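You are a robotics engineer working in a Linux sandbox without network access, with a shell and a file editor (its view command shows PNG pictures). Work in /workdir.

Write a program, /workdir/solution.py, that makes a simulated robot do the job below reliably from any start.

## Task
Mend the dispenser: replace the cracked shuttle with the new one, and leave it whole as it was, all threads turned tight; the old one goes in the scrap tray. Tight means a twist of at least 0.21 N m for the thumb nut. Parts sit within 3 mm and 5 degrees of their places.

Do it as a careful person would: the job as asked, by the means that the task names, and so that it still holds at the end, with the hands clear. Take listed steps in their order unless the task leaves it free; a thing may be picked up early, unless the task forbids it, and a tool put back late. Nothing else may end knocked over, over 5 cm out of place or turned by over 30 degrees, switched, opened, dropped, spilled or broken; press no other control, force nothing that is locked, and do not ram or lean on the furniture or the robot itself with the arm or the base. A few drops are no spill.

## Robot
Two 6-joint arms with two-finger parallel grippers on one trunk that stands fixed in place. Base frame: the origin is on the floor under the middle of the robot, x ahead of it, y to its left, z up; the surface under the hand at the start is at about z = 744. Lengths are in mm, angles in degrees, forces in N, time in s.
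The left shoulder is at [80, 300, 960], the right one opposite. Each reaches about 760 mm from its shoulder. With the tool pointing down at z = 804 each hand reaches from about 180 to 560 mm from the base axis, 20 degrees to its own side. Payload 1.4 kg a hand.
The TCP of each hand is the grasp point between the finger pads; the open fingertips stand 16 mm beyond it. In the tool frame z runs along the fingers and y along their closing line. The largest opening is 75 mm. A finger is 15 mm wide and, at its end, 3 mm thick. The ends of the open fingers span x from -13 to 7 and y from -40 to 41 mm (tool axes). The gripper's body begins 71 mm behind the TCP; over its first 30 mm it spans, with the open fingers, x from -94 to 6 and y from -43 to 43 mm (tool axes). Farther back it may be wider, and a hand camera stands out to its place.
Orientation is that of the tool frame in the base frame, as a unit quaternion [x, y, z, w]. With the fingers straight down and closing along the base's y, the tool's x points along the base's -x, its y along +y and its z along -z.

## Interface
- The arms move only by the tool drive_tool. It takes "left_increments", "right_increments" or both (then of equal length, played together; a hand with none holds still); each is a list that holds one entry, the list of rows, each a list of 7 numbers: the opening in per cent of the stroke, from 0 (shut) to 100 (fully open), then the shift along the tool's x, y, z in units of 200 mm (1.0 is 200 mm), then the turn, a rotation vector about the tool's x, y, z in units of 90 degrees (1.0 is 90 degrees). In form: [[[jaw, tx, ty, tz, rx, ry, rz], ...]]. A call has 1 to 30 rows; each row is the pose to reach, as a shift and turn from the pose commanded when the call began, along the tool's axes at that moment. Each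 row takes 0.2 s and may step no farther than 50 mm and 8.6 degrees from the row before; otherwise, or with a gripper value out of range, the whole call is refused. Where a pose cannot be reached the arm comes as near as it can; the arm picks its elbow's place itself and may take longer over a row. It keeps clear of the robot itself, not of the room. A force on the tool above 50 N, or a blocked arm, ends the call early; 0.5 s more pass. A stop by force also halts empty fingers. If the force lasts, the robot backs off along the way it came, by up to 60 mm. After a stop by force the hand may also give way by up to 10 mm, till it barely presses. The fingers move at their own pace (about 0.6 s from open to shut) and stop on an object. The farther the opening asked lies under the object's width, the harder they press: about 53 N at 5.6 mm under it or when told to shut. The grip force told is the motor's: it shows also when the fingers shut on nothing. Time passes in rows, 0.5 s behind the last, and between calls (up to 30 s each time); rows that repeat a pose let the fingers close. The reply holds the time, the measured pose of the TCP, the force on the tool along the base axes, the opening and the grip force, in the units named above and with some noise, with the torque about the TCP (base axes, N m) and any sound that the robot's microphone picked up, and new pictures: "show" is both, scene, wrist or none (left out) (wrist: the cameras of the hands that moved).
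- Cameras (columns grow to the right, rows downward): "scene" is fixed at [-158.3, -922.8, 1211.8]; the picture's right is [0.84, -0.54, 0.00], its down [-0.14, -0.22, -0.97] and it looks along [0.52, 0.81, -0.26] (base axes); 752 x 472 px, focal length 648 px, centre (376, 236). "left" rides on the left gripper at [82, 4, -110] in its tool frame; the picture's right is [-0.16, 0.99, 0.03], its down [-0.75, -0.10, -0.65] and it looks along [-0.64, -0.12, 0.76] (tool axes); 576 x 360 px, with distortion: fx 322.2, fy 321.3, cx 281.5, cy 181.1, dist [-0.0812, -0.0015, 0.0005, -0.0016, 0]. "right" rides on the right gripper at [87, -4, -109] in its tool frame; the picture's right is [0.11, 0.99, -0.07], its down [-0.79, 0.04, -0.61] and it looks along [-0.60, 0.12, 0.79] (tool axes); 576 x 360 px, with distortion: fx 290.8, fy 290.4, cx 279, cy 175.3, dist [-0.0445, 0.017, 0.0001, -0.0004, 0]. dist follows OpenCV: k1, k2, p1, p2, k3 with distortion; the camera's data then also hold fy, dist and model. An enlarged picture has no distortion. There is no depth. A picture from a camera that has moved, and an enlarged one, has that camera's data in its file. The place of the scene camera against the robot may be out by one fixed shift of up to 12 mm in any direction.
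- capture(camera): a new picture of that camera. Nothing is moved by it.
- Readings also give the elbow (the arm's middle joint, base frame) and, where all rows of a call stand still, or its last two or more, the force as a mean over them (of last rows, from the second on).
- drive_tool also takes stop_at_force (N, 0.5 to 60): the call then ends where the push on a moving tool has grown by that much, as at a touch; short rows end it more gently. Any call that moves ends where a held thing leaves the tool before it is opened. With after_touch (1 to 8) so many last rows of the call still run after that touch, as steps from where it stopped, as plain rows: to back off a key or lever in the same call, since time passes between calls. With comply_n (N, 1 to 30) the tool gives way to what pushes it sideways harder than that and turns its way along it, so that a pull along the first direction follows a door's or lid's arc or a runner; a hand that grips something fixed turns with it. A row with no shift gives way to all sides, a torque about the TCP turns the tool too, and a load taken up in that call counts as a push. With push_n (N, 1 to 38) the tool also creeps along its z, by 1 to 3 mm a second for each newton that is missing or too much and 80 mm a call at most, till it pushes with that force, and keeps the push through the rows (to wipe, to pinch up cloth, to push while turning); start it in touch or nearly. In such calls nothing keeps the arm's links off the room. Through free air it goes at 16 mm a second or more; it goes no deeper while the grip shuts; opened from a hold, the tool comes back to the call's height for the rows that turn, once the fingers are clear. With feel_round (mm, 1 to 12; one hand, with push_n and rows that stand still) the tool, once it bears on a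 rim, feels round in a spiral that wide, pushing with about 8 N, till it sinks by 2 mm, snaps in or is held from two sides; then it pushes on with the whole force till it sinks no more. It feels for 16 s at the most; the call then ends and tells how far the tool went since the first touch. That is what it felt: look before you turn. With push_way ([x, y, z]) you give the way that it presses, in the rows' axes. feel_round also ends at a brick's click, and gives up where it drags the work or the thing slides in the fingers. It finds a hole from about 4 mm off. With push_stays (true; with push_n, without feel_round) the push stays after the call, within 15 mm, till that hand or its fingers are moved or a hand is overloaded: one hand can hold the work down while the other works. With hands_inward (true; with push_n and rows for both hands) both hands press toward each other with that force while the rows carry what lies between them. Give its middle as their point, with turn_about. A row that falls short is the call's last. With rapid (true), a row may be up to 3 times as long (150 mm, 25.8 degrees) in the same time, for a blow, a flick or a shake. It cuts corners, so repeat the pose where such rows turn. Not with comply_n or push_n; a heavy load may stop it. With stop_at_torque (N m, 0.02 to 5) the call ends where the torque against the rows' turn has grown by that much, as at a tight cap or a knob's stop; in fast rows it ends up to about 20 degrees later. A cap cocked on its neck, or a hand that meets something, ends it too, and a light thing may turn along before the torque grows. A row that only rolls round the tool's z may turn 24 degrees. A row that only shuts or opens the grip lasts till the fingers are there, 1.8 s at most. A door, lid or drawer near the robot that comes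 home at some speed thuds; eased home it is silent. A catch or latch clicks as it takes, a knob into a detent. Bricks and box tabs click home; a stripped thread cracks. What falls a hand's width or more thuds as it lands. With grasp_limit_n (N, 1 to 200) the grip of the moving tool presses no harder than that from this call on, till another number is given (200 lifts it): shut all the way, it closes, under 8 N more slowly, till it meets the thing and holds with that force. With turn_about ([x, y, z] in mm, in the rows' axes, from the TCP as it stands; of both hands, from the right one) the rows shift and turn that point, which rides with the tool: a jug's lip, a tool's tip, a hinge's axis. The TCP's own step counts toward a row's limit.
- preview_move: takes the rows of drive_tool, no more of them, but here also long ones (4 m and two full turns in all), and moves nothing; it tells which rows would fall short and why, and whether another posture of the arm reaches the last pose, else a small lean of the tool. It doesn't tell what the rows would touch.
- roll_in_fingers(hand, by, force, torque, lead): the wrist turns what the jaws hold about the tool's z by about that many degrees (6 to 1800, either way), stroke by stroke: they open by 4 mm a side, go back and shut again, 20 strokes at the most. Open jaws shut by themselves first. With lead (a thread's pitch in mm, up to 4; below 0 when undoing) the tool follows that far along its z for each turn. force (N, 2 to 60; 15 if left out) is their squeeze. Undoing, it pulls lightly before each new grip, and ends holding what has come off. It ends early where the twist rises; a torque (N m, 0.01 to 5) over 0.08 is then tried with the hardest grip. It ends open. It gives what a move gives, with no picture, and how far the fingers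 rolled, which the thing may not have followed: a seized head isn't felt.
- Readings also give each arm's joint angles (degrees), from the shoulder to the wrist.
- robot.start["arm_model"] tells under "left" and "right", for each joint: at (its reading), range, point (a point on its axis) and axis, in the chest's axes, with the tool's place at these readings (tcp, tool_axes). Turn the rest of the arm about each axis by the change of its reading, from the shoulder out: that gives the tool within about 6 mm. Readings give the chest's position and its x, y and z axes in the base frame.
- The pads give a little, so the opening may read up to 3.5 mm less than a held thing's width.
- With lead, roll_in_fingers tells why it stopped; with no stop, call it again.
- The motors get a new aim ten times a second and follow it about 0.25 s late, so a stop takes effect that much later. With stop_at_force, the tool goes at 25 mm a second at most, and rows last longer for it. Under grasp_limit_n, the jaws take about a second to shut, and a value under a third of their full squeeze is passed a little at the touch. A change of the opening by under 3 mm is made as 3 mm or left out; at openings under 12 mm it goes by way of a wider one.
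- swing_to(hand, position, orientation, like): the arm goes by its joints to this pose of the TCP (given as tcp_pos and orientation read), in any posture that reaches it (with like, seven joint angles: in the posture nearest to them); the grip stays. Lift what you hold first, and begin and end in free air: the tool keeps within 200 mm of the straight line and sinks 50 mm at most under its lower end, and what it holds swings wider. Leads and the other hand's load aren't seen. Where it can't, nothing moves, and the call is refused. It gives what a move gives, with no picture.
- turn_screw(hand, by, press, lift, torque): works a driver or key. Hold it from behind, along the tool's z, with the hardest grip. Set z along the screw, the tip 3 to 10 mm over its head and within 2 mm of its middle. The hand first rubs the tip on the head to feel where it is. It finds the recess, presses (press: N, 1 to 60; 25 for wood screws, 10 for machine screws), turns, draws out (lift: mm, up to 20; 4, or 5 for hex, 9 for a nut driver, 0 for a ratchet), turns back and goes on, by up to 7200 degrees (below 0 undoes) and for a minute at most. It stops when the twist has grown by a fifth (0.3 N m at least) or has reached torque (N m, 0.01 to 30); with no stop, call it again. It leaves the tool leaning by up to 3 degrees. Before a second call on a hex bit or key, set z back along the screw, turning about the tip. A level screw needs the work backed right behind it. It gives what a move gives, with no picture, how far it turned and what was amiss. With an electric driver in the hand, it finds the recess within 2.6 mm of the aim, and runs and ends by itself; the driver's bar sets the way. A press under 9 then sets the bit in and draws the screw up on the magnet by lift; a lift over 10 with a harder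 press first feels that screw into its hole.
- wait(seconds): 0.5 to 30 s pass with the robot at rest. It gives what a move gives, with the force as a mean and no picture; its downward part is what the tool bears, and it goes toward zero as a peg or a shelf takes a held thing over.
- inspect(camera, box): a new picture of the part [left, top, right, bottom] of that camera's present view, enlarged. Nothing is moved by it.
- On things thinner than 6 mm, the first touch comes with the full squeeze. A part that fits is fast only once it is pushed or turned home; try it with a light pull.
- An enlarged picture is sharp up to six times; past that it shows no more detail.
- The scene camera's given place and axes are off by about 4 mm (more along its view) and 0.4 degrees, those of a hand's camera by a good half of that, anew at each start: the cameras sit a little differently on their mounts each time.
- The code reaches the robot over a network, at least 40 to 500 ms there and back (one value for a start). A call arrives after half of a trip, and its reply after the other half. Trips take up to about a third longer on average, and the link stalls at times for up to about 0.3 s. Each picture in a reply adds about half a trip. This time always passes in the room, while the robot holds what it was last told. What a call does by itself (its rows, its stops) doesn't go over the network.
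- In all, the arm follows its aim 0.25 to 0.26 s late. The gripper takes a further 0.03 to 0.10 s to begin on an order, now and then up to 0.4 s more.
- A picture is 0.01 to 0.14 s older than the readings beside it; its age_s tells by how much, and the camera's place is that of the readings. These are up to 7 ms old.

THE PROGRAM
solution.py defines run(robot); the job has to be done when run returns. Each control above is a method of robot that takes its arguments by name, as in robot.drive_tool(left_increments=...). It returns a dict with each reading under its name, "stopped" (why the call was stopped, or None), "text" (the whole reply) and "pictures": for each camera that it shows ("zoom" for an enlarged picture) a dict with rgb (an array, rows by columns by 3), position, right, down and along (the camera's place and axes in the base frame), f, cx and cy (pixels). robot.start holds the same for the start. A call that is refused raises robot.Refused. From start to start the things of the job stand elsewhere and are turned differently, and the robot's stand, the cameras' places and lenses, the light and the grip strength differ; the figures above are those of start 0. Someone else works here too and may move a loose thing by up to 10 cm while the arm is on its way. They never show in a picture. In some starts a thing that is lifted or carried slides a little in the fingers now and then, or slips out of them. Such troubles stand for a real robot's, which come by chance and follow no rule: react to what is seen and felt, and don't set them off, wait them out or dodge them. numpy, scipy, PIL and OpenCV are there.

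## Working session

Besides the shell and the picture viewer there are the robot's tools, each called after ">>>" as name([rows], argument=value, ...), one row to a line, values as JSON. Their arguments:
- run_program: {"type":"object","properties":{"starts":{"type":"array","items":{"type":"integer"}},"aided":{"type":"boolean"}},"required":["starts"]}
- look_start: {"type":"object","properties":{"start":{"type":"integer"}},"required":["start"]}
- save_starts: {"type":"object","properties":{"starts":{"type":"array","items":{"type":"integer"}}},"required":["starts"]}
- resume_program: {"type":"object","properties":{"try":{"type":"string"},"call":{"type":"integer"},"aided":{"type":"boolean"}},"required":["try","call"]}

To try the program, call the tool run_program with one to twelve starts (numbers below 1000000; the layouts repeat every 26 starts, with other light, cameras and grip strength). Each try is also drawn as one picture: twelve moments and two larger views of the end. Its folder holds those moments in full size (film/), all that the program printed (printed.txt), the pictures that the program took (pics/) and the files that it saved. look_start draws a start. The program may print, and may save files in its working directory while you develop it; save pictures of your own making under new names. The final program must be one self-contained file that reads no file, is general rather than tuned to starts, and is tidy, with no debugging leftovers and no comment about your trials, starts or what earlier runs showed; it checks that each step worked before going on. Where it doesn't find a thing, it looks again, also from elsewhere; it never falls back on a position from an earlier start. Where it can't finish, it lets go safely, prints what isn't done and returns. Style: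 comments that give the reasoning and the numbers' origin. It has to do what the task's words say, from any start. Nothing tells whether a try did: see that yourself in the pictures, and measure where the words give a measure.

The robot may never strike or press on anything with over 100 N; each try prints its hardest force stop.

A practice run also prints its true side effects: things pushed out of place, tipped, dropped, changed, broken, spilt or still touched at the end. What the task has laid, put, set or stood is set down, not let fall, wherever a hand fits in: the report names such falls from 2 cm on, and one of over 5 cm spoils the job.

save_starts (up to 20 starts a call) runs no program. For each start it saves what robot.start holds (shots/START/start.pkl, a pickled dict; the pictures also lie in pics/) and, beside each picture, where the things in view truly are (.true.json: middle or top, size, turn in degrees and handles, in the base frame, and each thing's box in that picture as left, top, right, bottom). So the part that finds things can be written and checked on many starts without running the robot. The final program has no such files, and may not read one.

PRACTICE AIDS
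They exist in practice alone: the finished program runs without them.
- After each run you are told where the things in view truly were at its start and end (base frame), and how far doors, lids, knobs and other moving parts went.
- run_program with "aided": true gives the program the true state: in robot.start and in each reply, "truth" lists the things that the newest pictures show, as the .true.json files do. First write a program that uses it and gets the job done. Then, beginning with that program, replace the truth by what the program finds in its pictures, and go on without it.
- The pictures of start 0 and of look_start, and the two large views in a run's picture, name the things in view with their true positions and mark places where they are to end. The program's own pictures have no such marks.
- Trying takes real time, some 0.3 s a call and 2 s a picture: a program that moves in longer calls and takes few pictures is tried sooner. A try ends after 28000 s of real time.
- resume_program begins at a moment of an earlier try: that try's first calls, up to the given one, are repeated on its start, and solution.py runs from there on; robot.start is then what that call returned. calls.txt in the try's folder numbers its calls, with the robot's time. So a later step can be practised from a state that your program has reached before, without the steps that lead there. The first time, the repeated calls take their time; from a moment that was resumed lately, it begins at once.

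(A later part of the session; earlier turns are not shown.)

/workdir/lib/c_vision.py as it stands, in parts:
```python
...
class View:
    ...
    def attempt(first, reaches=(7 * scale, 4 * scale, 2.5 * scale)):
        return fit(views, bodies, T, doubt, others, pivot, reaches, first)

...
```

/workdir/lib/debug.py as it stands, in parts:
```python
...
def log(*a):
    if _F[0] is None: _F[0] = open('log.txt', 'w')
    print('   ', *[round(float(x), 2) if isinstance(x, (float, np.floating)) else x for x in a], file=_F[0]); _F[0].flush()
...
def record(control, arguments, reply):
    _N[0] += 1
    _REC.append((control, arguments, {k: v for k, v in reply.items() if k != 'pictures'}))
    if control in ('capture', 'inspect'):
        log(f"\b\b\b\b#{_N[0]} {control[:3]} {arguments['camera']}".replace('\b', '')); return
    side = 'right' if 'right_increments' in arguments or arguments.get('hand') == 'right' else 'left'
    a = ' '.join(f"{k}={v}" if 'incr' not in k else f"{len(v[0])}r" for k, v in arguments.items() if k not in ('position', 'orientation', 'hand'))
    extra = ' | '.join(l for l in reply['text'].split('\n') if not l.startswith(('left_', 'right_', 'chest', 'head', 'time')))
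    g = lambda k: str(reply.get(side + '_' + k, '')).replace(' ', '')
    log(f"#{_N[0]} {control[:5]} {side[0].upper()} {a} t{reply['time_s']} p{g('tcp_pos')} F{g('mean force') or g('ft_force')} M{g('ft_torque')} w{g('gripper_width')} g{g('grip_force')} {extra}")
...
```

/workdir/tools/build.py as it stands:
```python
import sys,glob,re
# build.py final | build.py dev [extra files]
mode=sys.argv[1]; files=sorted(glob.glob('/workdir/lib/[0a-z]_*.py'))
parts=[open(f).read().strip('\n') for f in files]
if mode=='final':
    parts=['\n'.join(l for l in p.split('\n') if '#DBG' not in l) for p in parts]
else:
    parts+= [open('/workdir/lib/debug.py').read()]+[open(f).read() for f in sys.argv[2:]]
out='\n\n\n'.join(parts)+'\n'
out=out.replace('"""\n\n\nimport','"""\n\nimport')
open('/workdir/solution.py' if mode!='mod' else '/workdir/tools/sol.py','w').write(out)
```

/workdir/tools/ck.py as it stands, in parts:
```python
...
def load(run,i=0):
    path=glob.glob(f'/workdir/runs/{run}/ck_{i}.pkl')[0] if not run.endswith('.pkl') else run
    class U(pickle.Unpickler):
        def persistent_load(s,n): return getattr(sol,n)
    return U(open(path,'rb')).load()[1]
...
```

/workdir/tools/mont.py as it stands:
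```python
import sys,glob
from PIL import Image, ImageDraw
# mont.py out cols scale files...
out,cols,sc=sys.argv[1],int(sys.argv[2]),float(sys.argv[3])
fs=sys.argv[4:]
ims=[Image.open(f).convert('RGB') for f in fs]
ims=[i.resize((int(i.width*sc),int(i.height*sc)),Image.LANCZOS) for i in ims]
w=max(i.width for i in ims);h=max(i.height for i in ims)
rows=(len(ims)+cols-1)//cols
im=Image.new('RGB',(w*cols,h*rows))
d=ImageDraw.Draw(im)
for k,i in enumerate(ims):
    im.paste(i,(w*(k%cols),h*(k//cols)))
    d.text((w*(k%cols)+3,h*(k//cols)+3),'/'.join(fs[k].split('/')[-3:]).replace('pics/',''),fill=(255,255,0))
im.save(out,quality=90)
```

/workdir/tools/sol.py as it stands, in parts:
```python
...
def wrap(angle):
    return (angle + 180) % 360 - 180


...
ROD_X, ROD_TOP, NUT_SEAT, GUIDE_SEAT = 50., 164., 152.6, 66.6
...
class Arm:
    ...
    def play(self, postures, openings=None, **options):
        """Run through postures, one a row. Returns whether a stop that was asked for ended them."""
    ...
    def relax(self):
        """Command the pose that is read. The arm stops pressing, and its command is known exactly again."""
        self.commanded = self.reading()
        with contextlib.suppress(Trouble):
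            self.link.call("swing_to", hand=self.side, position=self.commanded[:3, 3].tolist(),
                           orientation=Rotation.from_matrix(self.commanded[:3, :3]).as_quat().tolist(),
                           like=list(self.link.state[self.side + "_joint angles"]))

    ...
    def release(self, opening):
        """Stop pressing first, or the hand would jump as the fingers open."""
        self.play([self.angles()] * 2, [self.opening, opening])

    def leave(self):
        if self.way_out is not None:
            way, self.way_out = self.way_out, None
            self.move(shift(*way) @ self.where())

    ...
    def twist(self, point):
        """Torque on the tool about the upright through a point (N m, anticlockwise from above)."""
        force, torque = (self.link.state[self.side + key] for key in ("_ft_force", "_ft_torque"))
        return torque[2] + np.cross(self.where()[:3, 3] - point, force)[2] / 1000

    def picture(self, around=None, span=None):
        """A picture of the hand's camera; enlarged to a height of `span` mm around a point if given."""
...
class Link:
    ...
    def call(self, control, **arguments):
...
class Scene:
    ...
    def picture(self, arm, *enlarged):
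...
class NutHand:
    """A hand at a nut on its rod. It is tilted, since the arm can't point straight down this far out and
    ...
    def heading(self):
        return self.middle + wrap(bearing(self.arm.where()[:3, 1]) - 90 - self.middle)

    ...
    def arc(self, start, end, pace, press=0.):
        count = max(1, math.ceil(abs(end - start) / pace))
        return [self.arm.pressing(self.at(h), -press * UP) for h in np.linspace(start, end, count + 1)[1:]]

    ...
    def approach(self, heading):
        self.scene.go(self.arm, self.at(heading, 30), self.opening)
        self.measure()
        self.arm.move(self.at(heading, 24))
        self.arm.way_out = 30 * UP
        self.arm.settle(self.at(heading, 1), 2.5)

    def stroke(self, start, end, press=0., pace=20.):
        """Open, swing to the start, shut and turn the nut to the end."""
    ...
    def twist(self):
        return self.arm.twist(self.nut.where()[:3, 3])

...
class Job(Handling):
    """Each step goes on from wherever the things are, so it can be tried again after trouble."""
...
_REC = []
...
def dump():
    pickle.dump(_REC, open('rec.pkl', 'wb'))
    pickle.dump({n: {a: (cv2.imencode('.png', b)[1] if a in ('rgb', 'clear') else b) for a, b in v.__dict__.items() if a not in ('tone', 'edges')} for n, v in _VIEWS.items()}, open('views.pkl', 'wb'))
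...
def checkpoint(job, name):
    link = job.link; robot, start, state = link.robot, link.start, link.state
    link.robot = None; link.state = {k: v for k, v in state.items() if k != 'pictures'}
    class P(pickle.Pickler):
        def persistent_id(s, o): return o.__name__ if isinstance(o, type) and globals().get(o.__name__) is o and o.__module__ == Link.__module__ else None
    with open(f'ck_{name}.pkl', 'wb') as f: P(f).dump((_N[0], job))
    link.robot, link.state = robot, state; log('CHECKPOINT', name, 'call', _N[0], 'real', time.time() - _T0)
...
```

View /workdir/runs/018_start3/film.png

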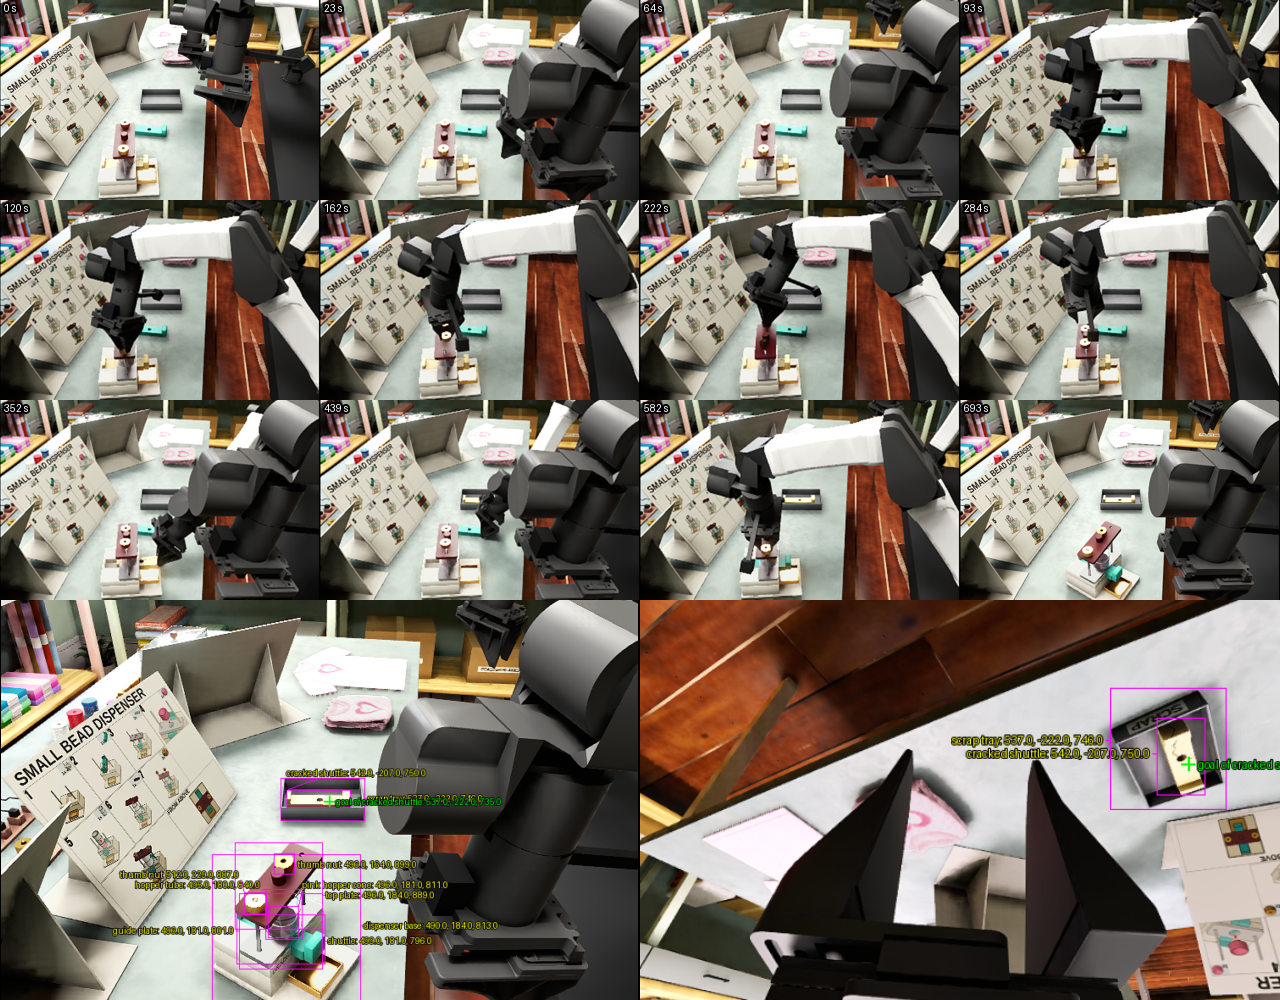

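```bash
cd /workdir && sed -i "s/if not l.startswith(('left_', 'right_', 'chest', 'head', 'time')))/if not l.startswith(('left_', 'right_', 'chest', 'head', 'time')) and 'joints allow' not in l)/" lib/debug.py
cat > tools/st.sh <<'EOF'
#!/bin/bash
# st.sh run step [extra-exclude] [width]
awk -v a="STEP $2 " -v b="CHECKPOINT $2 " 'index($0,a){p=1} index($0,b){p=0} p' runs/$1/log.txt | grep -vE "path|cap |ins |glide miss|${3:-zzz}" | sed -E 's/(left|right) joints allow[^|]*//; s/rapid=True//; s/M\[[^]]*\]//; s/drive //; s/ +/ /g; s/\[ /[/g' | cut -c1-${4:-130}
EOF
chmod +x tools/st.sh; tools/st.sh 018_start3 5 | head -62; echo; tools/st.sh 018_start7 7 '#|refine|twist' | head -90 | tr '\n' ';' | sed 's/look left//g; s/res \[[^]]*\]//g'
```

```text
 STEP 5 putting back the first nut
 NUTHAND left 25 -87.19 72.81
 #240 R 29r t521.9 p[233.7,-385.9,1008.5] F[2.0,0.0,2.7] w50.5 g0.0 
 #241 L 13r t525.3 p[523.1,217.0,930.0] F[-11.4,1.2,-3.9] w38.6 g0.1 
 look left 0.92 res [2.11 -1.6 -0.85 -0.12 0.19 0.53] moved [2.7 0.53]
 refine thumb nut 0.85 [-1.94 1.36 0.04 0.35 0.04 -0. ]
 #243 L 1r t526.8 p[524.9,216.3,925.6] F[6.4,-1.1,2.5] w38.6 g0.1 
 #244 L 7r t529.0 p[524.7,214.6,904.6] F[3.0,0.1,0.3] w38.6 g0.0 
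 look left 0.88 res [2.09 -0.25 -1.77 0.33 0.33 0.27] moved [1.83 0.27]
 refine thumb nut 0.9 [0.07 -0.01 0.06 0.31 -0.03 0. ]
 #246 L 6r t531.4 p[523.1,212.7,901.7] F[0.5,0.4,-3.1] w38.6 g0.0 
 #247 L 1r t532.6 p[523.2,212.9,901.3] F[4.23,0.0,1.07] w23.8 g58.6 
 #248 L 2r t533.8 p[521.6,214.2,923.4] F[-2.2,0.2,-2.0] w23.8 g59.2 
 #249 L 1r t534.8 p[515.0,232.3,928.3] F[4.7,-0.3,0.5] w23.8 g59.2 
 #250 L 7r t537.0 p[512.2,234.6,918.7] F[-0.6,0.4,0.1] w23.8 g59.4 
 look left 0.86 res [2.17 -0.88 -1.38 -0.11 0.45 0.36] moved [2.02 0.36]
 refine thumb nut 0.92 [0.11 0.54 0.08 -0.76 -0.07 -0. ]
 #253 L 6r t540.0 p[511.1,235.9,914.0] F[6.8,-0.2,1.2] w23.8 g59.0 
 #254 L 6r t542.1 p[512.8,234.5,914.9] F[3.2,-0.2,-0.1] w23.8 g59.0 
 #255 L 10r t544.8 p[512.2,234.3,906.5] F[0.2,-0.5,-0.1] w23.8 g59.5 
 PECK 0 [0.54 0.61 2. ]
 #256 L 18r t549.7 p[515.2,234.0,910.1] F[-9.1,-1.4,0.5] w23.8 g59.0 
 twist 0.14
 #257 L 20r t554.8 p[514.8,233.7,910.0] F[-6.5,-1.4,-0.2] w23.8 g58.7 
 twist 0.11
 #258 L 20r t560.2 p[514.8,232.8,909.6] F[-12.1,-0.6,0.9] w23.5 g59.3 
 twist 0.12
 #259 L 20r t565.3 p[514.6,232.2,910.4] F[-4.1,0.5,0.7] w24.1 g59.0 
 twist 0.07
 #260 L 20r t570.7 p[514.8,232.7,910.3] F[-8.2,-0.7,0.1] w23.8 g58.5 
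 twist 0.09
 look left 0.86 res [2.42 -0.04 -1.11 -0.13 0.31 0.36] moved [2.3 0.36]
 refine thumb nut 0.93 [-0.03 -0.03 0.34 -0.01 -0.44 -0. ]
 RISE 3.74
 #262 L 20r t576.4 p[514.8,235.5,908.4] F[-8.0,-0.3,0.4] w23.5 g58.4 
 twist 0.17
 #263 L 20r t581.6 p[515.2,235.2,909.1] F[-7.9,-0.8,0.3] w23.8 g59.4 
 twist 0.15
 #264 L 20r t586.8 p[514.6,234.4,907.9] F[-7.0,-0.1,-0.8] w23.8 g59.4 
 twist 0.11
 #265 L 20r t592.0 p[514.8,234.9,908.1] F[5.2,0.1,1.4] w23.5 g59.4 
 twist 0.07
 #266 L 20r t597.2 p[514.9,233.9,907.4] F[-7.0,0.8,0.4] w23.8 g59.0 
 twist 0.11
 look left 0.85 res [2.05 0.3 -0.71 -0.17 0.05 0.63] moved [2.57 0.63]
 refine thumb nut 0.92 [-0.12 0.13 0.26 0.2 -0.59 -0. ]
 RISE 2.0
 #269 L 20r t603.5 p[515.8,234.8,906.7] F[5.0,0.2,0.3] w23.8 g58.7 
 twist 0.02
 #270 L 20r t608.7 p[515.9,235.8,906.0] F[-8.8,0.7,0.4] w23.8 g58.9 
 twist 0.12
 #271 L 20r t614.2 p[515.9,235.1,906.1] F[0.5,0.3,0.5] w23.8 g58.8 
 twist -0.01
 #272 L 20r t619.5 p[515.8,235.8,905.2] F[-7.8,0.5,-0.4] w23.5 g59.3 
 twist 0.14
 look left 0.79 res [1.88 -1.47 -0.65 0.04 0.43 0.92] moved [2.45 0.92]
 refine thumb nut 0.9 [0.08 0.36 0.2 -0.17 -0.21 0. ]
 RISE 0.5
 #275 L 14r t624.6 p[514.8,232.1,904.4] F[-7.0,-0.4,0.3] w23.8 g59.2 
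 twist 0.1
 look left 0.82 res [2.44 -1.45 -0.42 0.15 0.56 0.36] moved [2.32 0.36]
 refine thumb nut 0.9 [0.04 -0.02 0.48 -0.23 0.39 -0. ]

 STEP 7 tightening the nuts; NUTHAND left 25 -87.08 67.92; NUTHAND left 33 -88.79 46.21;  0.89  moved [2.32 1.33]; RISE 0.51; WRING False 53.1 0.14;  0.94  moved [4.26 0.98]; RISE 0.55; WRING False 53.27 0.03;  0.88  moved [2.4 1. ]; RISE 0.18; WRING False 53.05 0.09;  0.92  moved [3.74 1.23]; RISE 0.49; WRING True 14.2 0.05; wind 16.1 14.93 0.13; wind 17.42 16.35 0.15; wind 18.6 17.17 0.15; wind 19.73 18.49 0.16; wind 20.84 19.31 0.17; wind 21.83 20.48 0.17; wind 22.81 21.3 0.2; wind 23.58 22.39 0.21; wind 24.28 22.97 0.18; wind 25.17 23.45 0.29;  0.88  moved [2.45 1.22]; RISE 0.47; WRING True 17.19 -0.0; wind 19.51 18.42 0.28;  0.93  moved [3.55 1.17]; RISE 0.65; WRING True 0.74 0.0; wind 3.04 1.85 0.32;  0.9  moved [1.68 1.27]; RISE 0.48; WRING True 4.58 -0.01; wind 7.58 6.57 0.38; wind 8.54 7.26 0.34; wind 9.74 7.89 0.28; wind 11.43 9.94 0.22; wind 13.58 11.73 0.33; wind 14.92 13.19 0.24; wind 16.91 15.06 0.28; wind 18.59 16.77 0.37; wind 19.62 17.71 0.43; wind 20.16 17.97 0.51;  0.9  moved [3.68 1.24]; RISE 0.61; WRING True 0.95 -0.01; wind 3.95 1.82 0.36; wind 5.03 3.29 0.37; wind 6.05 4.63 0.47;  0.9  moved [1.93 1.35]; RISE 0.52; WRING True 1.08 -0.05; wind 4.08 1.94 0.51;  0.93  moved [2.94 1.21]; RISE 0.6; WRING True 0.36 0.01; wind 3.36 1.59 0.42; wind 3.98 1.58 0.37; wind 4.99 2.78 0.46;
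```

```bash
cd /workdir && grep -ohiE "(sound|crack|thud|click)[^|]{0,60}" runs/018_start*/log.txt | grep -v "cracked" | sort | uniq -c; cat > tools/nutlog.py <<'EOF'
import pickle,sys,re,numpy as np
run=sys.argv[1]; rec=pickle.load(open(f'/workdir/runs/{run}/rec.pkl','rb')); lo,hi=map(int,sys.argv[2:4])
n=0; out=[]
for l in open(f'/workdir/runs/{run}/log.txt'):
    m=re.match(r'\s*#(\d+) (\w+)',l)
    if m: n=int(m[1])
    if not lo<=n<=hi: continue
    if m and m[2]=='cap':
        th=[t for t in rec[n-1][2].get('truth',[]) if 'centre' in t]; b=[t for t in th if t['name'] in('dispenser base','top plate')]
        if b: out.append(f"\n#{n} b{b[0]['yaw']:.0f} t{b[-1]['tilt']} "+' '.join(f"{t['centre'][1]:.0f}:{(t['yaw']-b[0]['yaw']+180)%360-180:.0f}/{t['centre'][2]:.0f}" for t in th if t['name']=='thumb nut'))
    w=l.split()
    if w[0] in('RISE',): out.append(f'R{w[1]}')
    if w[0]=='WRING': out.append(f'W{float(w[2]):.0f}:{w[3]}')
    if w[0]=='wind': out.append(f'{float(w[2]):.0f}:{w[3]}')
    if w[0]=='twist': out.append(f't{w[1]}')
print(*out)
EOF
python3 tools/nutlog.py 018_start0 38 48;  python3 tools/nutlog.py 018_start0 76 86; python3 tools/nutlog.py 018_start0 300 470 | cut -c1-250; python3 tools/nutlog.py 018_start19 38 48; python3 tools/nutlog.py 018_start19 272 470 | cut -c1-250;  python3 tools/nutlog.py 018_start3 266 300 | cut -c1-250
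```

```text
#40 b-48 t0 248:0/910 172:0/910 R0.17 t-0.08 
#45 b-48 t0 248:7/910 172:0/910 R-0.03 t-0.13 t-0.12 t-0.12

#77 b-48 t0 232:-176/910 172:0/910 R-0.05 t-0.04 
#83 b-48 t0 232:-176/910 172:7/910 R0.08 t-0.02 t-0.06 t-0.14
R1.61 t0.1 t0.19 t0.15 t0.14 
#305 b-48 t0 248:72/911 171:113/911 R0.19 
#310 b-48 t0 248:72/911 171:113/911 R0.75 t0.03 W53:0.1 
#319 b-48 t0 247:72/911 171:58/911 R0.24 t-0.0 W53:0.06 
#327 b-48 t0 247:19/911 171:58/911 R0.61 t0.04 W53:0.13 
#335 b-48 t0 247:19/911 171:5/910 R0.01 t0.05 W53:0.07 
#343 b-48 t0 247:-35/910 171:5/910 R0.39 t-0.03 W53:0.1 
#351 b-48 t0 247:-35/910 171:-48/910 R0.11 t-0.05 W50:0.06 51:0.17 51:0.14 53:0.17 53:0.17 55:0.16 56:0.25 56:0.2 57:0.21 58:0.18 58:0.23 59:0.24 59:0.24 60:0.34 
#373 b-48 t0 247:-95/910 171:-38/910 R-0.04 t0.01 W11:-0.04 12:0.21 12:0.14 14:0.07 16:0.26 
#386 b-48 t0 247:-95/910 171:-54/910 R0.61 t0.04 W1:0.0 2:0.18 2:0.21 3:0.26 
#398 b-48 t0 247:-98/910 171:-54/910 R0.19 t-0.11 W1:-0.01 2:0.25 5:0.28 6:0.16 8:0.22 10:0.21 13:0.19 15:0.29 17:0.22 19:0.24 20:0.26 23:0.39 23:0.42 24:0.26 26:0.31 27:0.35 28:0.45 29:0.26 31:0.3 32:0.28 34:0.33 35:0.39 36:0.34 37:0.42 38:0.32 39:0
#434 b-48 t0 247:-98/910 171:-84/910 R0.4 t-0.0 W0:-0.02 2:0.3 2:0.42 3:0.32 4:0.43 5:0.57 
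#448 b-48 t0 247:-101/910 171:-84/910 R0.3 t0.04 W1:-0.01 2:0.42 2:0.27 4:0.56 
#460 b-48 t0 247:-101/910 171:-87/910 R0.06 t-0.04 W-0:0.07 0:0.49

#40 b-85 t0 193:0/900 98:0/900 R-0.22 t-0.12 
#45 b-85 t0 193:7/900 98:0/900 R0.03 t-0.08 t-0.1 t-0.11
t0.13 t0.07 t0.1 
#275 b-86 t0 194:64/900 98:57/900 R0.44 
#280 b-86 t0 194:64/900 98:57/900 R-0.39 t0.03 W53:0.08 
#288 b-86 t0 194:64/900 98:3/900 R0.39 t-0.04 W53:0.14 
#296 b-86 t0 194:10/900 98:3/900 R-0.47 t0.0 W53:0.08 
#304 b-86 t0 194:10/900 98:-50/900 R0.22 t0.09 W48:-0.0 50:0.17 50:0.18 51:0.11 53:0.18 54:0.19 54:0.16 56:0.24 56:0.16 57:0.19 57:0.25 
#323 b-86 t0 194:-46/900 98:-50/900 R-0.53 t0.16 W34:-0.03 35:0.13 36:0.21 37:0.17 38:0.15 39:0.23 40:0.26 
#338 b-86 t0 194:-46/900 98:-89/900 R0.49 t-0.08 W1:0.11 1:0.14 2:0.36 
#349 b-86 t0 194:-48/900 98:-89/900 R0.27 t0.02 W1:-0.07 3:0.28 5:0.33 6:0.34 7:0.27 8:0.21 10:0.28 12:0.32 14:0.25 16:0.35 17:0.41 17:0.42 18:0.35 18:0.31 20:0.48 
#372 b-86 t0 194:-48/900 98:-108/900 R0.38 t0.02 W1:0.05 2:0.4 2:0.31 4:0.47 
#384 b-86 t0 194:-51/900 98:-108/900 R0.24 t-0.07 W1:0.06 2:0.45 2:0.36 3:0.41 4:0.28 5:0.44 6:0.34 7:0.48 
#401 b-86 t0 194:-51/900 98:-114/900 R0.4 t0.14 W0:0.08 1:0.51
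t0.11 
#267 b-73 t0 229:179/892 159:-143/891 R2.0 t0.02 t0.12 t-0.01 t0.14 
#273 b-73 t0 229:-66/891 160:-143/891 R0.5 t0.1 
#276 b-73 t1 229:-139/891 161:-143/892 R0.78 t0.07 t0.11 
#280 b-73 t2 230:52/890 164:-143/893 R0.67 t0.11 
#283 b-73 t4 230:-82/890 165:-142/894 R1.66 t0.13 t0.15 t0.09 t0.09 
#289 b-73 t8 230:155/888 166:-142/897 R1.81 t0.08 t0.17 t0.65 
#294 b-109 t11 229:148/887 164:-141/899 
#299 b-109 t11 229:148/887 164:-141/899
```

```bash
cd /workdir && cat > tools/drift.py <<'EOF'
import pickle,sys,re,numpy as np
for run in sys.argv[1:]:
    rec=pickle.load(open(f'/workdir/runs/{run}/rec.pkl','rb')); last=None; out=[]
    ck={int(l.split()[3]):l.split()[1] for l in open(f'/workdir/runs/{run}/log.txt') if 'CHECKPOINT' in l}
    for n,r in enumerate(rec,1):
        for t in r[2].get('truth',[]):
            if t['name']=='dispenser base' and 'centre' in t:
                v=np.r_[t['centre'][:2],t['yaw']]
                if last is None: first=last=v
                if np.abs(v-last).max()>1.5: out.append(f"#{n}:{','.join(str(int(x)) for x in v-first)}"); last=v
        if n in ck: out.append('|'+ck[n])
    print(run,*out)
EOF
python3 tools/drift.py 018_start{3,19,7,0}; for s in 3 19 7 0; do python3 - <<EOF
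import pickle,re
rec=pickle.load(open('runs/018_start$s/rec.pkl','rb')); out=[]
for l in open('runs/018_start$s/log.txt'):
    m=re.match(r'\s*#(\d+) (\w+)',l)
    if m: n=int(m[1])
    if m and m[2]=='cap': c=n
    if 'refine hopper' in l: r=l.split('hopper')[1].strip()
    if 'GAP' in l:
        d={t['name']:t for t in rec[c-1][2]['truth'] if 'centre' in t}; d0={t['name']:t for x in rec[:36] for t in x[2].get('truth',[]) if 'centre' in t}
        print($s,n,re.sub(' +',' ',r),l.strip(),[(k[:5],d[k]['centre'][2]-d0[k]['centre'][2],d[k]['tilt']) for k in ('guide plate','top plate','hopper tube') if k in d])
EOF
done; ls runs/018_start3/*hop*; python3 tools/mont.py /tmp/m.jpg 2 0.7 $(ls runs/018_start3/*hop* | head -3) runs/018_start3/o0122*
```

```text
018_start3 |0 #55:-2,1,1 |1 #85:-4,1,1 #95:-6,0,0 |2 |3 |4 #293:-42,4,-36
018_start19 |0 #58:-2,0,1 |1 #85:-4,-1,0 #92:-6,-2,-1 |2 #138:-8,-2,0 |3 |4 #239:-8,0,0 |5 #272:-10,0,-1 |6 |7
018_start7 |0 #62:-2,0,0 |1 #96:-4,-1,-1 |2 |3 |4 |5 |6 #339:-5,1,-2 |7
018_start0 |0 |1 |2 |3 |4 |5 |6 |7
3 138 0.77 [-1.28 -0. 3. -0. 1.1 -0. ] GAP -3.26 1.11 [('guide', 17.0, 3), ('top p', 17.0, 3), ('hoppe', 17.0, 3)]
3 170 0.82 [-0.22 -0. -0.36 0. 0.19 0. ] GAP -0.04 0.31 [('guide', 16.0, 0), ('top p', 16.0, 0), ('hoppe', 16.0, 0)]
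3 221 0.86 [ 0.13 -0.02 -0.75 -0.01 -0.14 0. ] GAP 0.53 0.17 [('guide', 16.0, 0), ('top p', 16.0, 0), ('hoppe', 16.0, 0)]
19 132 0.85 [-0.22 -0. 0.43 -0. 0.21 0. ] GAP -0.98 0.22 [('guide', 15.0, 2), ('top p', 16.0, 2), ('hoppe', 15.0, 2)]
19 180 0.67 [-0.04 0. -0.88 0. 0.03 -0. ] GAP 1.17 0.08 [('guide', 14.0, 0), ('top p', 14.0, 0), ('hoppe', 14.0, 0)]
19 191 0.7 [-0.03 0. -0.28 0. 0.02 -0. ] GAP 0.06 0.25 [('guide', 15.0, 0), ('top p', 16.0, 0), ('hoppe', 15.0, 0)]
7 143 0.83 [ 1.08 -0. -1.59 -0. -0.87 0. ] GAP 3.53 0.57 [('guide', 13.0, 0), ('top p', 12.0, 0), ('hoppe', 13.0, 0)]
7 206 0.82 [ 0.35 -0.04 -2.59 -0.04 -0.26 -0. ] GAP 2.2 0.37 [('guide', 15.0, 0), ('top p', 15.0, 0), ('hoppe', 15.0, 0)]
0 141 0.79 [-0.73 0. -0.54 0. 0.6 -0. ] GAP 0.36 0.35 [('guide', 15.0, 0), ('top p', 15.0, 0), ('hoppe', 16.0, 0)]
0 208 0.87 [ 0.04 -0.03 -1.73 -0.02 -0.03 0. ] GAP 1.25 0.45 [('guide', 15.0, 0), ('top p', 15.0, 0), ('hoppe', 16.0, 0)]
runs/018_start3/o0138_hop.jpg
runs/018_start3/o0170_hop.jpg
runs/018_start3/o0221_hop.jpg
```

View /tmp/m.jpg

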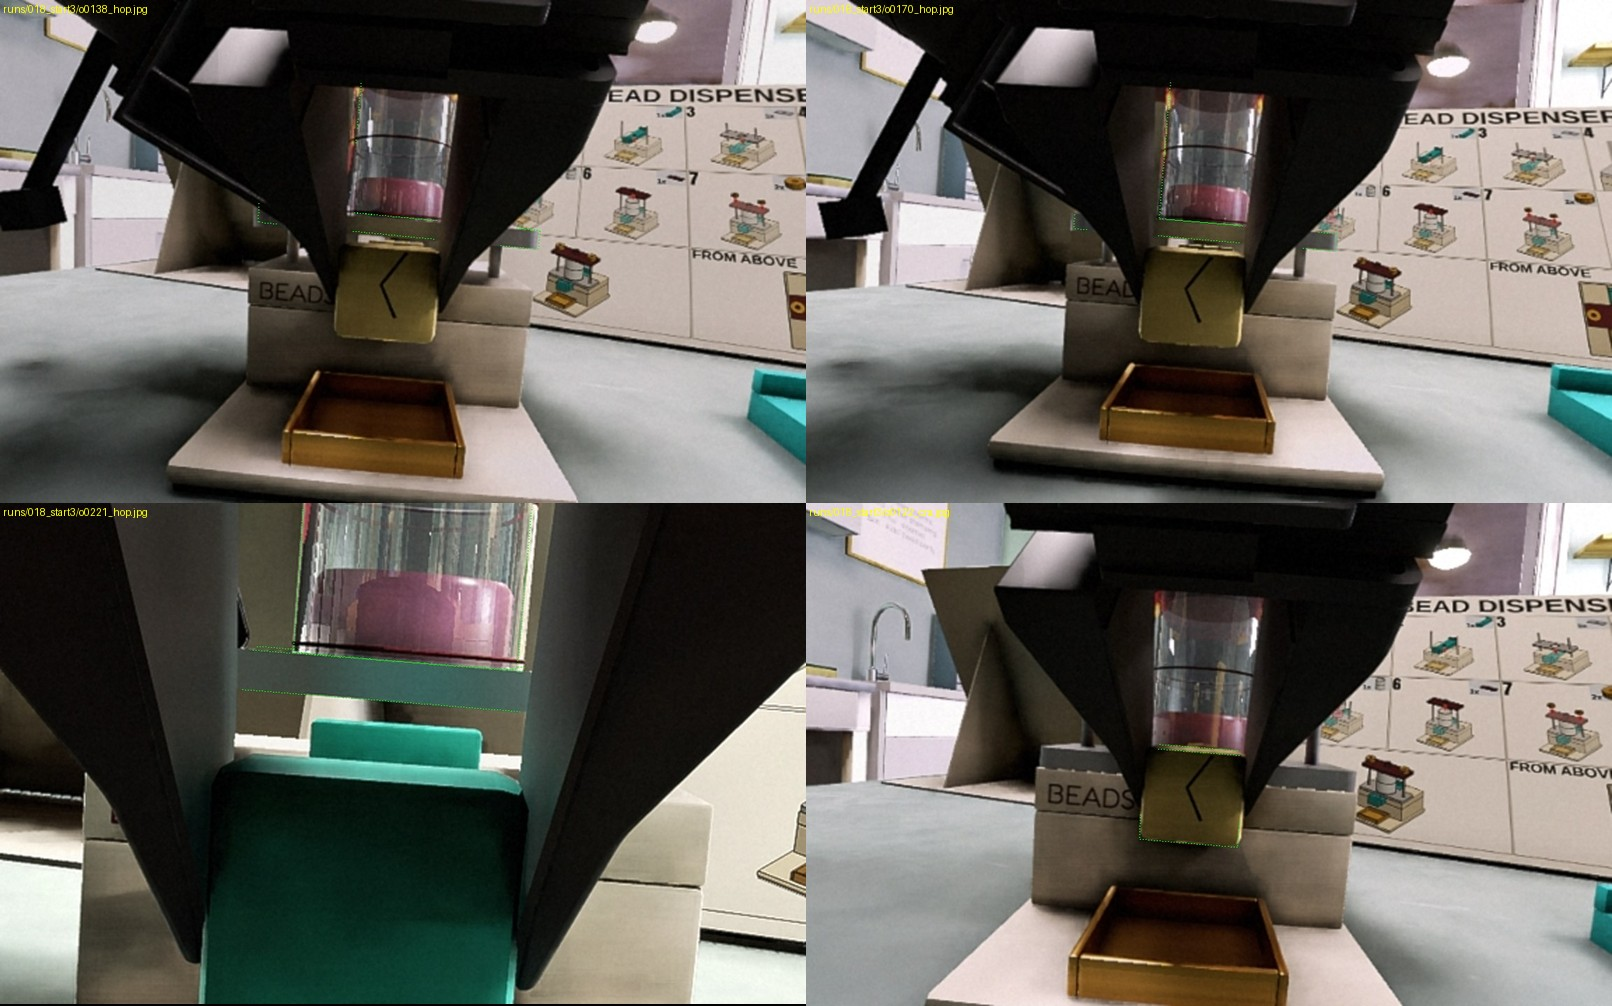

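```bash
cd /workdir && cat > src/e7.py <<'EOF'
def run(robot):
    try:
        job = Job(robot); job.attempt('s', job.survey); job.done = 1; checkpoint(job, '0')
        hands = [NutHand(job, nut, rod) for nut, rod in zip(job.nuts, (-ROD_X, ROD_X))]
        def tr():
            th = [t for t in _REC[-1][2]['truth'] if 'centre' in t]; b = [t for t in th if t['name'] in ('dispenser base', 'top plate')][0]
            return b['yaw'], [wrap(t['yaw'] - b['yaw']) for t in th if t['name'] == 'thumb nut']
        for torque in (0.1, 0.25, 0.35, 0.5):
            for i, h in enumerate(hands):
                start = min(h.high, h.middle + 45); h.approach(start); h.stroke(start, start, 4)
                arm = h.arm; arm.relax, keep = (lambda: None), arm.relax
                stopped = arm.play(h.arc(start, start - (90 if torque < 0.2 else 45), 3, 4), stop_at_torque=torque)
                del arm.relax
                tw = h.twist(); turned = start - h.heading()
                job.link.call('wait', seconds=0.5); tw2 = h.twist()
                arm.relax(); arm.release(h.opening); arm.picture()
                log('EXP', torque, i, stopped, turned, tw, tw2, *tr()); arm.leave()
    except Exception:
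        log(traceback.format_exc()); print('crash', traceback.format_exc()[-400:])
    finally: dump()
EOF
python3 tools/build.py dev src/e7.py
```

```text
(no output)
```

>>> run_program(starts=[5,12,18,20,22,25], aided=true)

```text
start 5: the program ran to its end; ended at 171 s after 126 calls; force stops 0; side effects: none; picture: runs/019_start5/film.png
truly, at the start (base frame, mm): dispenser base middle [486.0, 252.0, 826.0], turned -143.0 degrees; shuttle middle [437.0, -6.0, 764.0], turned 146.0 degrees; guide plate middle [489.0, 248.0, 815.0], turned -143.0 degrees; pink hopper cone middle [489.0, 248.0, 824.0], turned -143.0 degrees; hopper tube middle [489.0, 248.0, 852.0], turned -143.0 degrees; top plate middle [489.0, 248.0, 894.0], turned -143.0 degrees; thumb nut middle [526.0, 276.0, 899.0], turned -143.0 degrees; thumb nut middle [451.0, 220.0, 899.0], turned -143.0 degrees; cracked shuttle middle [490.0, 245.0, 810.0], turned -143.0 degrees; scrap tray middle [540.0, -163.0, 765.0], turned -73.0 degrees; folded pink t-shirt middle [534.0, -556.0, 780.0], turned -83.0 degrees; folded pink t-shirt middle [539.0, -563.0, 760.0], turned -85.0 degrees; spinner leaflet middle [744.0, 496.0, 883.0], turned 96.0 degrees
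truly, at the end (base frame, mm): dispenser base middle [486.0, 252.0, 826.0], turned -143.0 degrees; shuttle middle [437.0, -6.0, 764.0], turned 146.0 degrees; guide plate middle [489.0, 248.0, 815.0], turned -143.0 degrees; pink hopper cone middle [489.0, 248.0, 824.0], turned -143.0 degrees; hopper tube middle [489.0, 248.0, 852.0], turned -143.0 degrees; top plate middle [489.0, 248.0, 893.0], turned -143.0 degrees; thumb nut middle [526.0, 276.0, 899.0], turned 179.0 degrees; thumb nut middle [451.0, 220.0, 899.0], turned -177.0 degrees; cracked shuttle middle [490.0, 245.0, 810.0], turned -143.0 degrees; scrap tray top [540.0, -163.0, 754.0], turned -73.0 degrees; dispenser leaflet middle [788.0, 56.0, 883.0], turned -83.0 degrees; folded pink t-shirt middle [534.0, -556.0, 780.0], turned -83.0 degrees; folded pink t-shirt middle [539.0, -563.0, 760.0], turned -85.0 degrees; spinner leaflet middle [744.0, 496.0, 883.0], turned 96.0 degrees; scrap tray middle [540.0, -163.0, 765.0], turned -73.0 degrees

start 12: the program ran to its end; ended at 176 s after 123 calls; force stops 0; side effects: the hand isn't clear of mend nut; picture: runs/019_start12/film.png
truly, at the start (base frame, mm): dispenser base middle [405.0, 291.0, 811.0], turned -101.0 degrees; shuttle middle [353.0, 110.0, 748.0], turned 133.0 degrees; guide plate middle [410.0, 290.0, 800.0], turned -101.0 degrees; pink hopper cone middle [410.0, 290.0, 809.0], turned -101.0 degrees; hopper tube middle [410.0, 290.0, 837.0], turned -101.0 degrees; top plate middle [410.0, 290.0, 880.0], turned -101.0 degrees; thumb nut middle [420.0, 336.0, 885.0], turned -101.0 degrees; thumb nut middle [401.0, 244.0, 885.0], turned -101.0 degrees; cracked shuttle middle [413.0, 289.0, 795.0], turned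 -101.0 degrees; scrap tray top [399.0, -139.0, 738.0], turned -106.0 degrees; scrap tray middle [399.0, -139.0, 750.0], turned -106.0 degrees; folded pink t-shirt middle [331.0, -562.0, 764.0], turned -91.0 degrees; folded pink t-shirt middle [335.0, -569.0, 744.0], turned -94.0 degrees; kit leaflet middle [657.0, -464.0, 872.0], turned 94.0 degrees; dispenser leaflet middle [676.0, 8.0, 872.0], turned -92.0 degrees
truly, at the end (base frame, mm): dispenser base middle [405.0, 291.0, 811.0], turned -101.0 degrees; shuttle middle [353.0, 110.0, 748.0], turned 133.0 degrees; guide plate middle [410.0, 290.0, 800.0], turned -101.0 degrees; pink hopper cone middle [410.0, 290.0, 809.0], turned -101.0 degrees; hopper tube middle [410.0, 290.0, 837.0], turned -101.0 degrees; top plate middle [410.0, 290.0, 880.0], turned -101.0 degrees; thumb nut middle [420.0, 336.0, 885.0], turned -137.0 degrees; thumb nut middle [401.0, 243.0, 885.0], turned -135.0 degrees; cracked shuttle middle [413.0, 289.0, 795.0], turned -101.0 degrees; folded pink t-shirt middle [331.0, -562.0, 764.0], turned -91.0 degrees; folded pink t-shirt middle [335.0, -569.0, 744.0], turned -94.0 degrees; dispenser leaflet middle [676.0, 8.0, 872.0], turned -92.0 degrees; spinner leaflet middle [697.0, 447.0, 872.0], turned 88.0 degrees; scrap tray middle [399.0, -139.0, 750.0], turned -106.0 degrees

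start 18: the program ran to its end; ended at 175 s after 125 calls; force stops 0; side effects: the hand isn't clear of mend nut; picture: runs/019_start18/film.png
truly, at the start (base frame, mm): dispenser base middle [529.0, 231.0, 820.0], turned -165.0 degrees; shuttle middle [567.0, 72.0, 757.0], turned 130.0 degrees; guide plate middle [530.0, 226.0, 809.0], turned -165.0 degrees; pink hopper cone middle [530.0, 226.0, 818.0], turned -165.0 degrees; hopper tube middle [530.0, 226.0, 846.0], turned -165.0 degrees; top plate middle [530.0, 226.0, 887.0], turned -165.0 degrees; thumb nut middle [575.0, 238.0, 893.0], turned -165.0 degrees; thumb nut middle [485.0, 214.0, 893.0], turned -165.0 degrees; cracked shuttle middle [531.0, 223.0, 804.0], turned -165.0 degrees; scrap tray top [516.0, -92.0, 748.0], turned -127.0 degrees; scrap tray middle [516.0, -92.0, 759.0], turned -127.0 degrees; folded pink t-shirt middle [503.0, -608.0, 773.0], turned -86.0 degrees; folded pink t-shirt middle [508.0, -615.0, 753.0], turned -89.0 degrees
truly, at the end (base frame, mm): dispenser base middle [529.0, 231.0, 820.0], turned -165.0 degrees; shuttle middle [567.0, 72.0, 757.0], turned 130.0 degrees; guide plate middle [530.0, 226.0, 809.0], turned -165.0 degrees; pink hopper cone middle [530.0, 226.0, 818.0], turned -165.0 degrees; hopper tube middle [530.0, 226.0, 846.0], turned -165.0 degrees; top plate middle [530.0, 226.0, 887.0], turned -165.0 degrees; thumb nut middle [575.0, 239.0, 893.0], turned 159.0 degrees; thumb nut middle [485.0, 214.0, 893.0], turned 162.0 degrees; cracked shuttle middle [531.0, 224.0, 804.0], turned -165.0 degrees; scrap tray top [516.0, -92.0, 748.0], turned -127.0 degrees; scrap tray middle [516.0, -92.0, 759.0], turned -127.0 degrees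; spinner leaflet middle [785.0, 427.0, 867.0], turned 92.0 degrees; dispenser leaflet middle [800.0, -31.0, 867.0], turned -84.0 degrees; folded pink t-shirt middle [503.0, -608.0, 773.0], turned -86.0 degrees; folded pink t-shirt middle [508.0, -615.0, 753.0], turned -89.0 degrees

start 20: the program ran to its end; ended at 191 s after 126 calls; force stops 0; side effects: the hand isn't clear of mend nut; picture: runs/019_start20/film.png
truly, at the start (base frame, mm): dispenser base middle [530.0, 122.0, 818.0], turned -93.0 degrees; shuttle middle [487.0, -36.0, 753.0], turned 77.0 degrees; guide plate middle [535.0, 122.0, 807.0], turned -93.0 degrees; pink hopper cone middle [535.0, 122.0, 817.0], turned -93.0 degrees; hopper tube middle [535.0, 122.0, 845.0], turned -93.0 degrees; top plate middle [535.0, 122.0, 889.0], turned -93.0 degrees; thumb nut middle [537.0, 171.0, 895.0], turned -93.0 degrees; thumb nut middle [533.0, 73.0, 895.0], turned -93.0 degrees; cracked shuttle middle [538.0, 122.0, 802.0], turned -93.0 degrees; scrap tray middle [476.0, -214.0, 753.0], turned -98.0 degrees; folded pink t-shirt middle [424.0, -636.0, 768.0], turned -91.0 degrees; folded pink t-shirt middle [428.0, -643.0, 748.0], turned -94.0 degrees; spinner leaflet middle [789.0, 373.0, 877.0], turned 88.0 degrees; dispenser leaflet middle [769.0, -66.0, 877.0], turned -92.0 degrees; kit leaflet middle [776.0, -509.0, 877.0], turned 87.0 degrees
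truly, at the end (base frame, mm): dispenser base middle [530.0, 122.0, 818.0], turned -93.0 degrees; shuttle middle [487.0, -36.0, 753.0], turned 77.0 degrees; guide plate middle [535.0, 122.0, 807.0], turned -93.0 degrees; pink hopper cone middle [535.0, 122.0, 816.0], turned -93.0 degrees; hopper tube middle [535.0, 122.0, 845.0], turned -93.0 degrees; top plate middle [535.0, 122.0, 889.0], turned -93.0 degrees; thumb nut middle [537.0, 171.0, 895.0], turned -125.0 degrees; thumb nut middle [533.0, 73.0, 895.0], turned -122.0 degrees; cracked shuttle middle [538.0, 122.0, 802.0], turned -93.0 degrees; scrap tray top [476.0, -214.0, 742.0], turned -98.0 degrees; dispenser leaflet middle [769.0, -66.0, 877.0], turned -92.0 degrees; scrap tray middle [476.0, -214.0, 753.0], turned -98.0 degrees; folded pink t-shirt middle [424.0, -636.0, 768.0], turned -91.0 degrees; folded pink t-shirt middle [428.0, -643.0, 748.0], turned -94.0 degrees; spinner leaflet middle [789.0, 373.0, 877.0], turned 88.0 degrees

start 22: the program ran to its end; ended at 179 s after 129 calls; force stops 0; side effects: none; picture: runs/019_start22/film.png
truly, at the start (base frame, mm): dispenser base middle [512.0, 139.0, 826.0], turned -101.0 degrees; shuttle middle [553.0, -23.0, 761.0], turned -136.0 degrees; guide plate middle [517.0, 138.0, 815.0], turned -101.0 degrees; pink hopper cone middle [517.0, 138.0, 824.0], turned -101.0 degrees; hopper tube middle [517.0, 138.0, 853.0], turned -101.0 degrees; top plate middle [517.0, 138.0, 897.0], turned -101.0 degrees; thumb nut middle [526.0, 186.0, 902.0], turned -101.0 degrees; thumb nut middle [508.0, 90.0, 902.0], turned -101.0 degrees; cracked shuttle middle [520.0, 138.0, 809.0], turned -101.0 degrees; scrap tray top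 [515.0, -157.0, 750.0], turned -108.0 degrees; scrap tray middle [515.0, -157.0, 762.0], turned -108.0 degrees; folded pink t-shirt middle [464.0, -583.0, 776.0], turned -90.0 degrees; folded pink t-shirt middle [468.0, -590.0, 756.0], turned -93.0 degrees; kit leaflet middle [781.0, -465.0, 885.0], turned 77.0 degrees
truly, at the end (base frame, mm): dispenser base middle [512.0, 139.0, 826.0], turned -101.0 degrees; shuttle middle [553.0, -23.0, 761.0], turned -136.0 degrees; guide plate middle [517.0, 138.0, 815.0], turned -101.0 degrees; pink hopper cone middle [517.0, 138.0, 824.0], turned -101.0 degrees; hopper tube middle [517.0, 138.0, 853.0], turned -101.0 degrees; top plate middle [517.0, 138.0, 897.0], turned -101.0 degrees; thumb nut middle [526.0, 186.0, 902.0], turned -133.0 degrees; thumb nut middle [508.0, 90.0, 902.0], turned -134.0 degrees; cracked shuttle middle [520.0, 138.0, 809.0], turned -101.0 degrees; scrap tray top [515.0, -157.0, 750.0], turned -108.0 degrees; scrap tray middle [515.0, -157.0, 762.0], turned -108.0 degrees; dispenser leaflet middle [800.0, -8.0, 885.0], turned -92.0 degrees; folded pink t-shirt middle [464.0, -583.0, 776.0], turned -90.0 degrees; folded pink t-shirt middle [468.0, -590.0, 756.0], turned -93.0 degrees

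start 25: the program ran to its end; ended at 196 s after 126 calls; force stops 0; side effects: the hand isn't clear of mend nut; picture: runs/019_start25/film.png
truly, at the start (base frame, mm): dispenser base middle [497.0, 146.0, 817.0], turned -112.0 degrees; shuttle middle [537.0, -97.0, 750.0], turned -156.0 degrees; guide plate middle [502.0, 144.0, 805.0], turned -112.0 degrees; pink hopper cone middle [502.0, 144.0, 815.0], turned -112.0 degrees; hopper tube middle [502.0, 144.0, 844.0], turned -112.0 degrees; top plate middle [502.0, 144.0, 889.0], turned -112.0 degrees; thumb nut middle [521.0, 190.0, 894.0], turned -112.0 degrees; thumb nut middle [483.0, 97.0, 894.0], turned -112.0 degrees; cracked shuttle middle [505.0, 142.0, 800.0], turned -112.0 degrees; scrap tray top [474.0, -245.0, 739.0], turned -97.0 degrees; scrap tray middle [474.0, -245.0, 749.0], turned -97.0 degrees; folded pink t-shirt middle [403.0, -636.0, 765.0], turned -93.0 degrees; folded pink t-shirt middle [406.0, -644.0, 745.0], turned -96.0 degrees; kit leaflet middle [706.0, -532.0, 869.0], turned 82.0 degrees; spinner leaflet middle [803.0, 359.0, 869.0], turned 86.0 degrees; dispenser leaflet middle [767.0, -79.0, 869.0], turned -94.0 degrees
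truly, at the end (base frame, mm): dispenser base middle [497.0, 146.0, 817.0], turned -112.0 degrees; shuttle middle [537.0, -97.0, 750.0], turned -156.0 degrees; guide plate middle [502.0, 143.0, 805.0], turned -112.0 degrees; pink hopper cone middle [502.0, 143.0, 815.0], turned -112.0 degrees; hopper tube middle [502.0, 143.0, 844.0], turned -112.0 degrees; top plate middle [502.0, 143.0, 889.0], turned -112.0 degrees; thumb nut middle [521.0, 190.0, 894.0], turned -150.0 degrees; thumb nut middle [483.0, 97.0, 894.0], turned -144.0 degrees; cracked shuttle middle [505.0, 142.0, 800.0], turned -112.0 degrees; scrap tray top [474.0, -245.0, 739.0], turned -97.0 degrees; dispenser leaflet middle [767.0, -79.0, 869.0], turned -94.0 degrees; folded pink t-shirt middle [403.0, -636.0, 765.0], turned -93.0 degrees; scrap tray middle [474.0, -245.0, 749.0], turned -97.0 degrees; folded pink t-shirt middle [406.0, -644.0, 745.0], turned -96.0 degrees; spinner leaflet middle [803.0, 359.0, 869.0], turned 86.0 degrees
```

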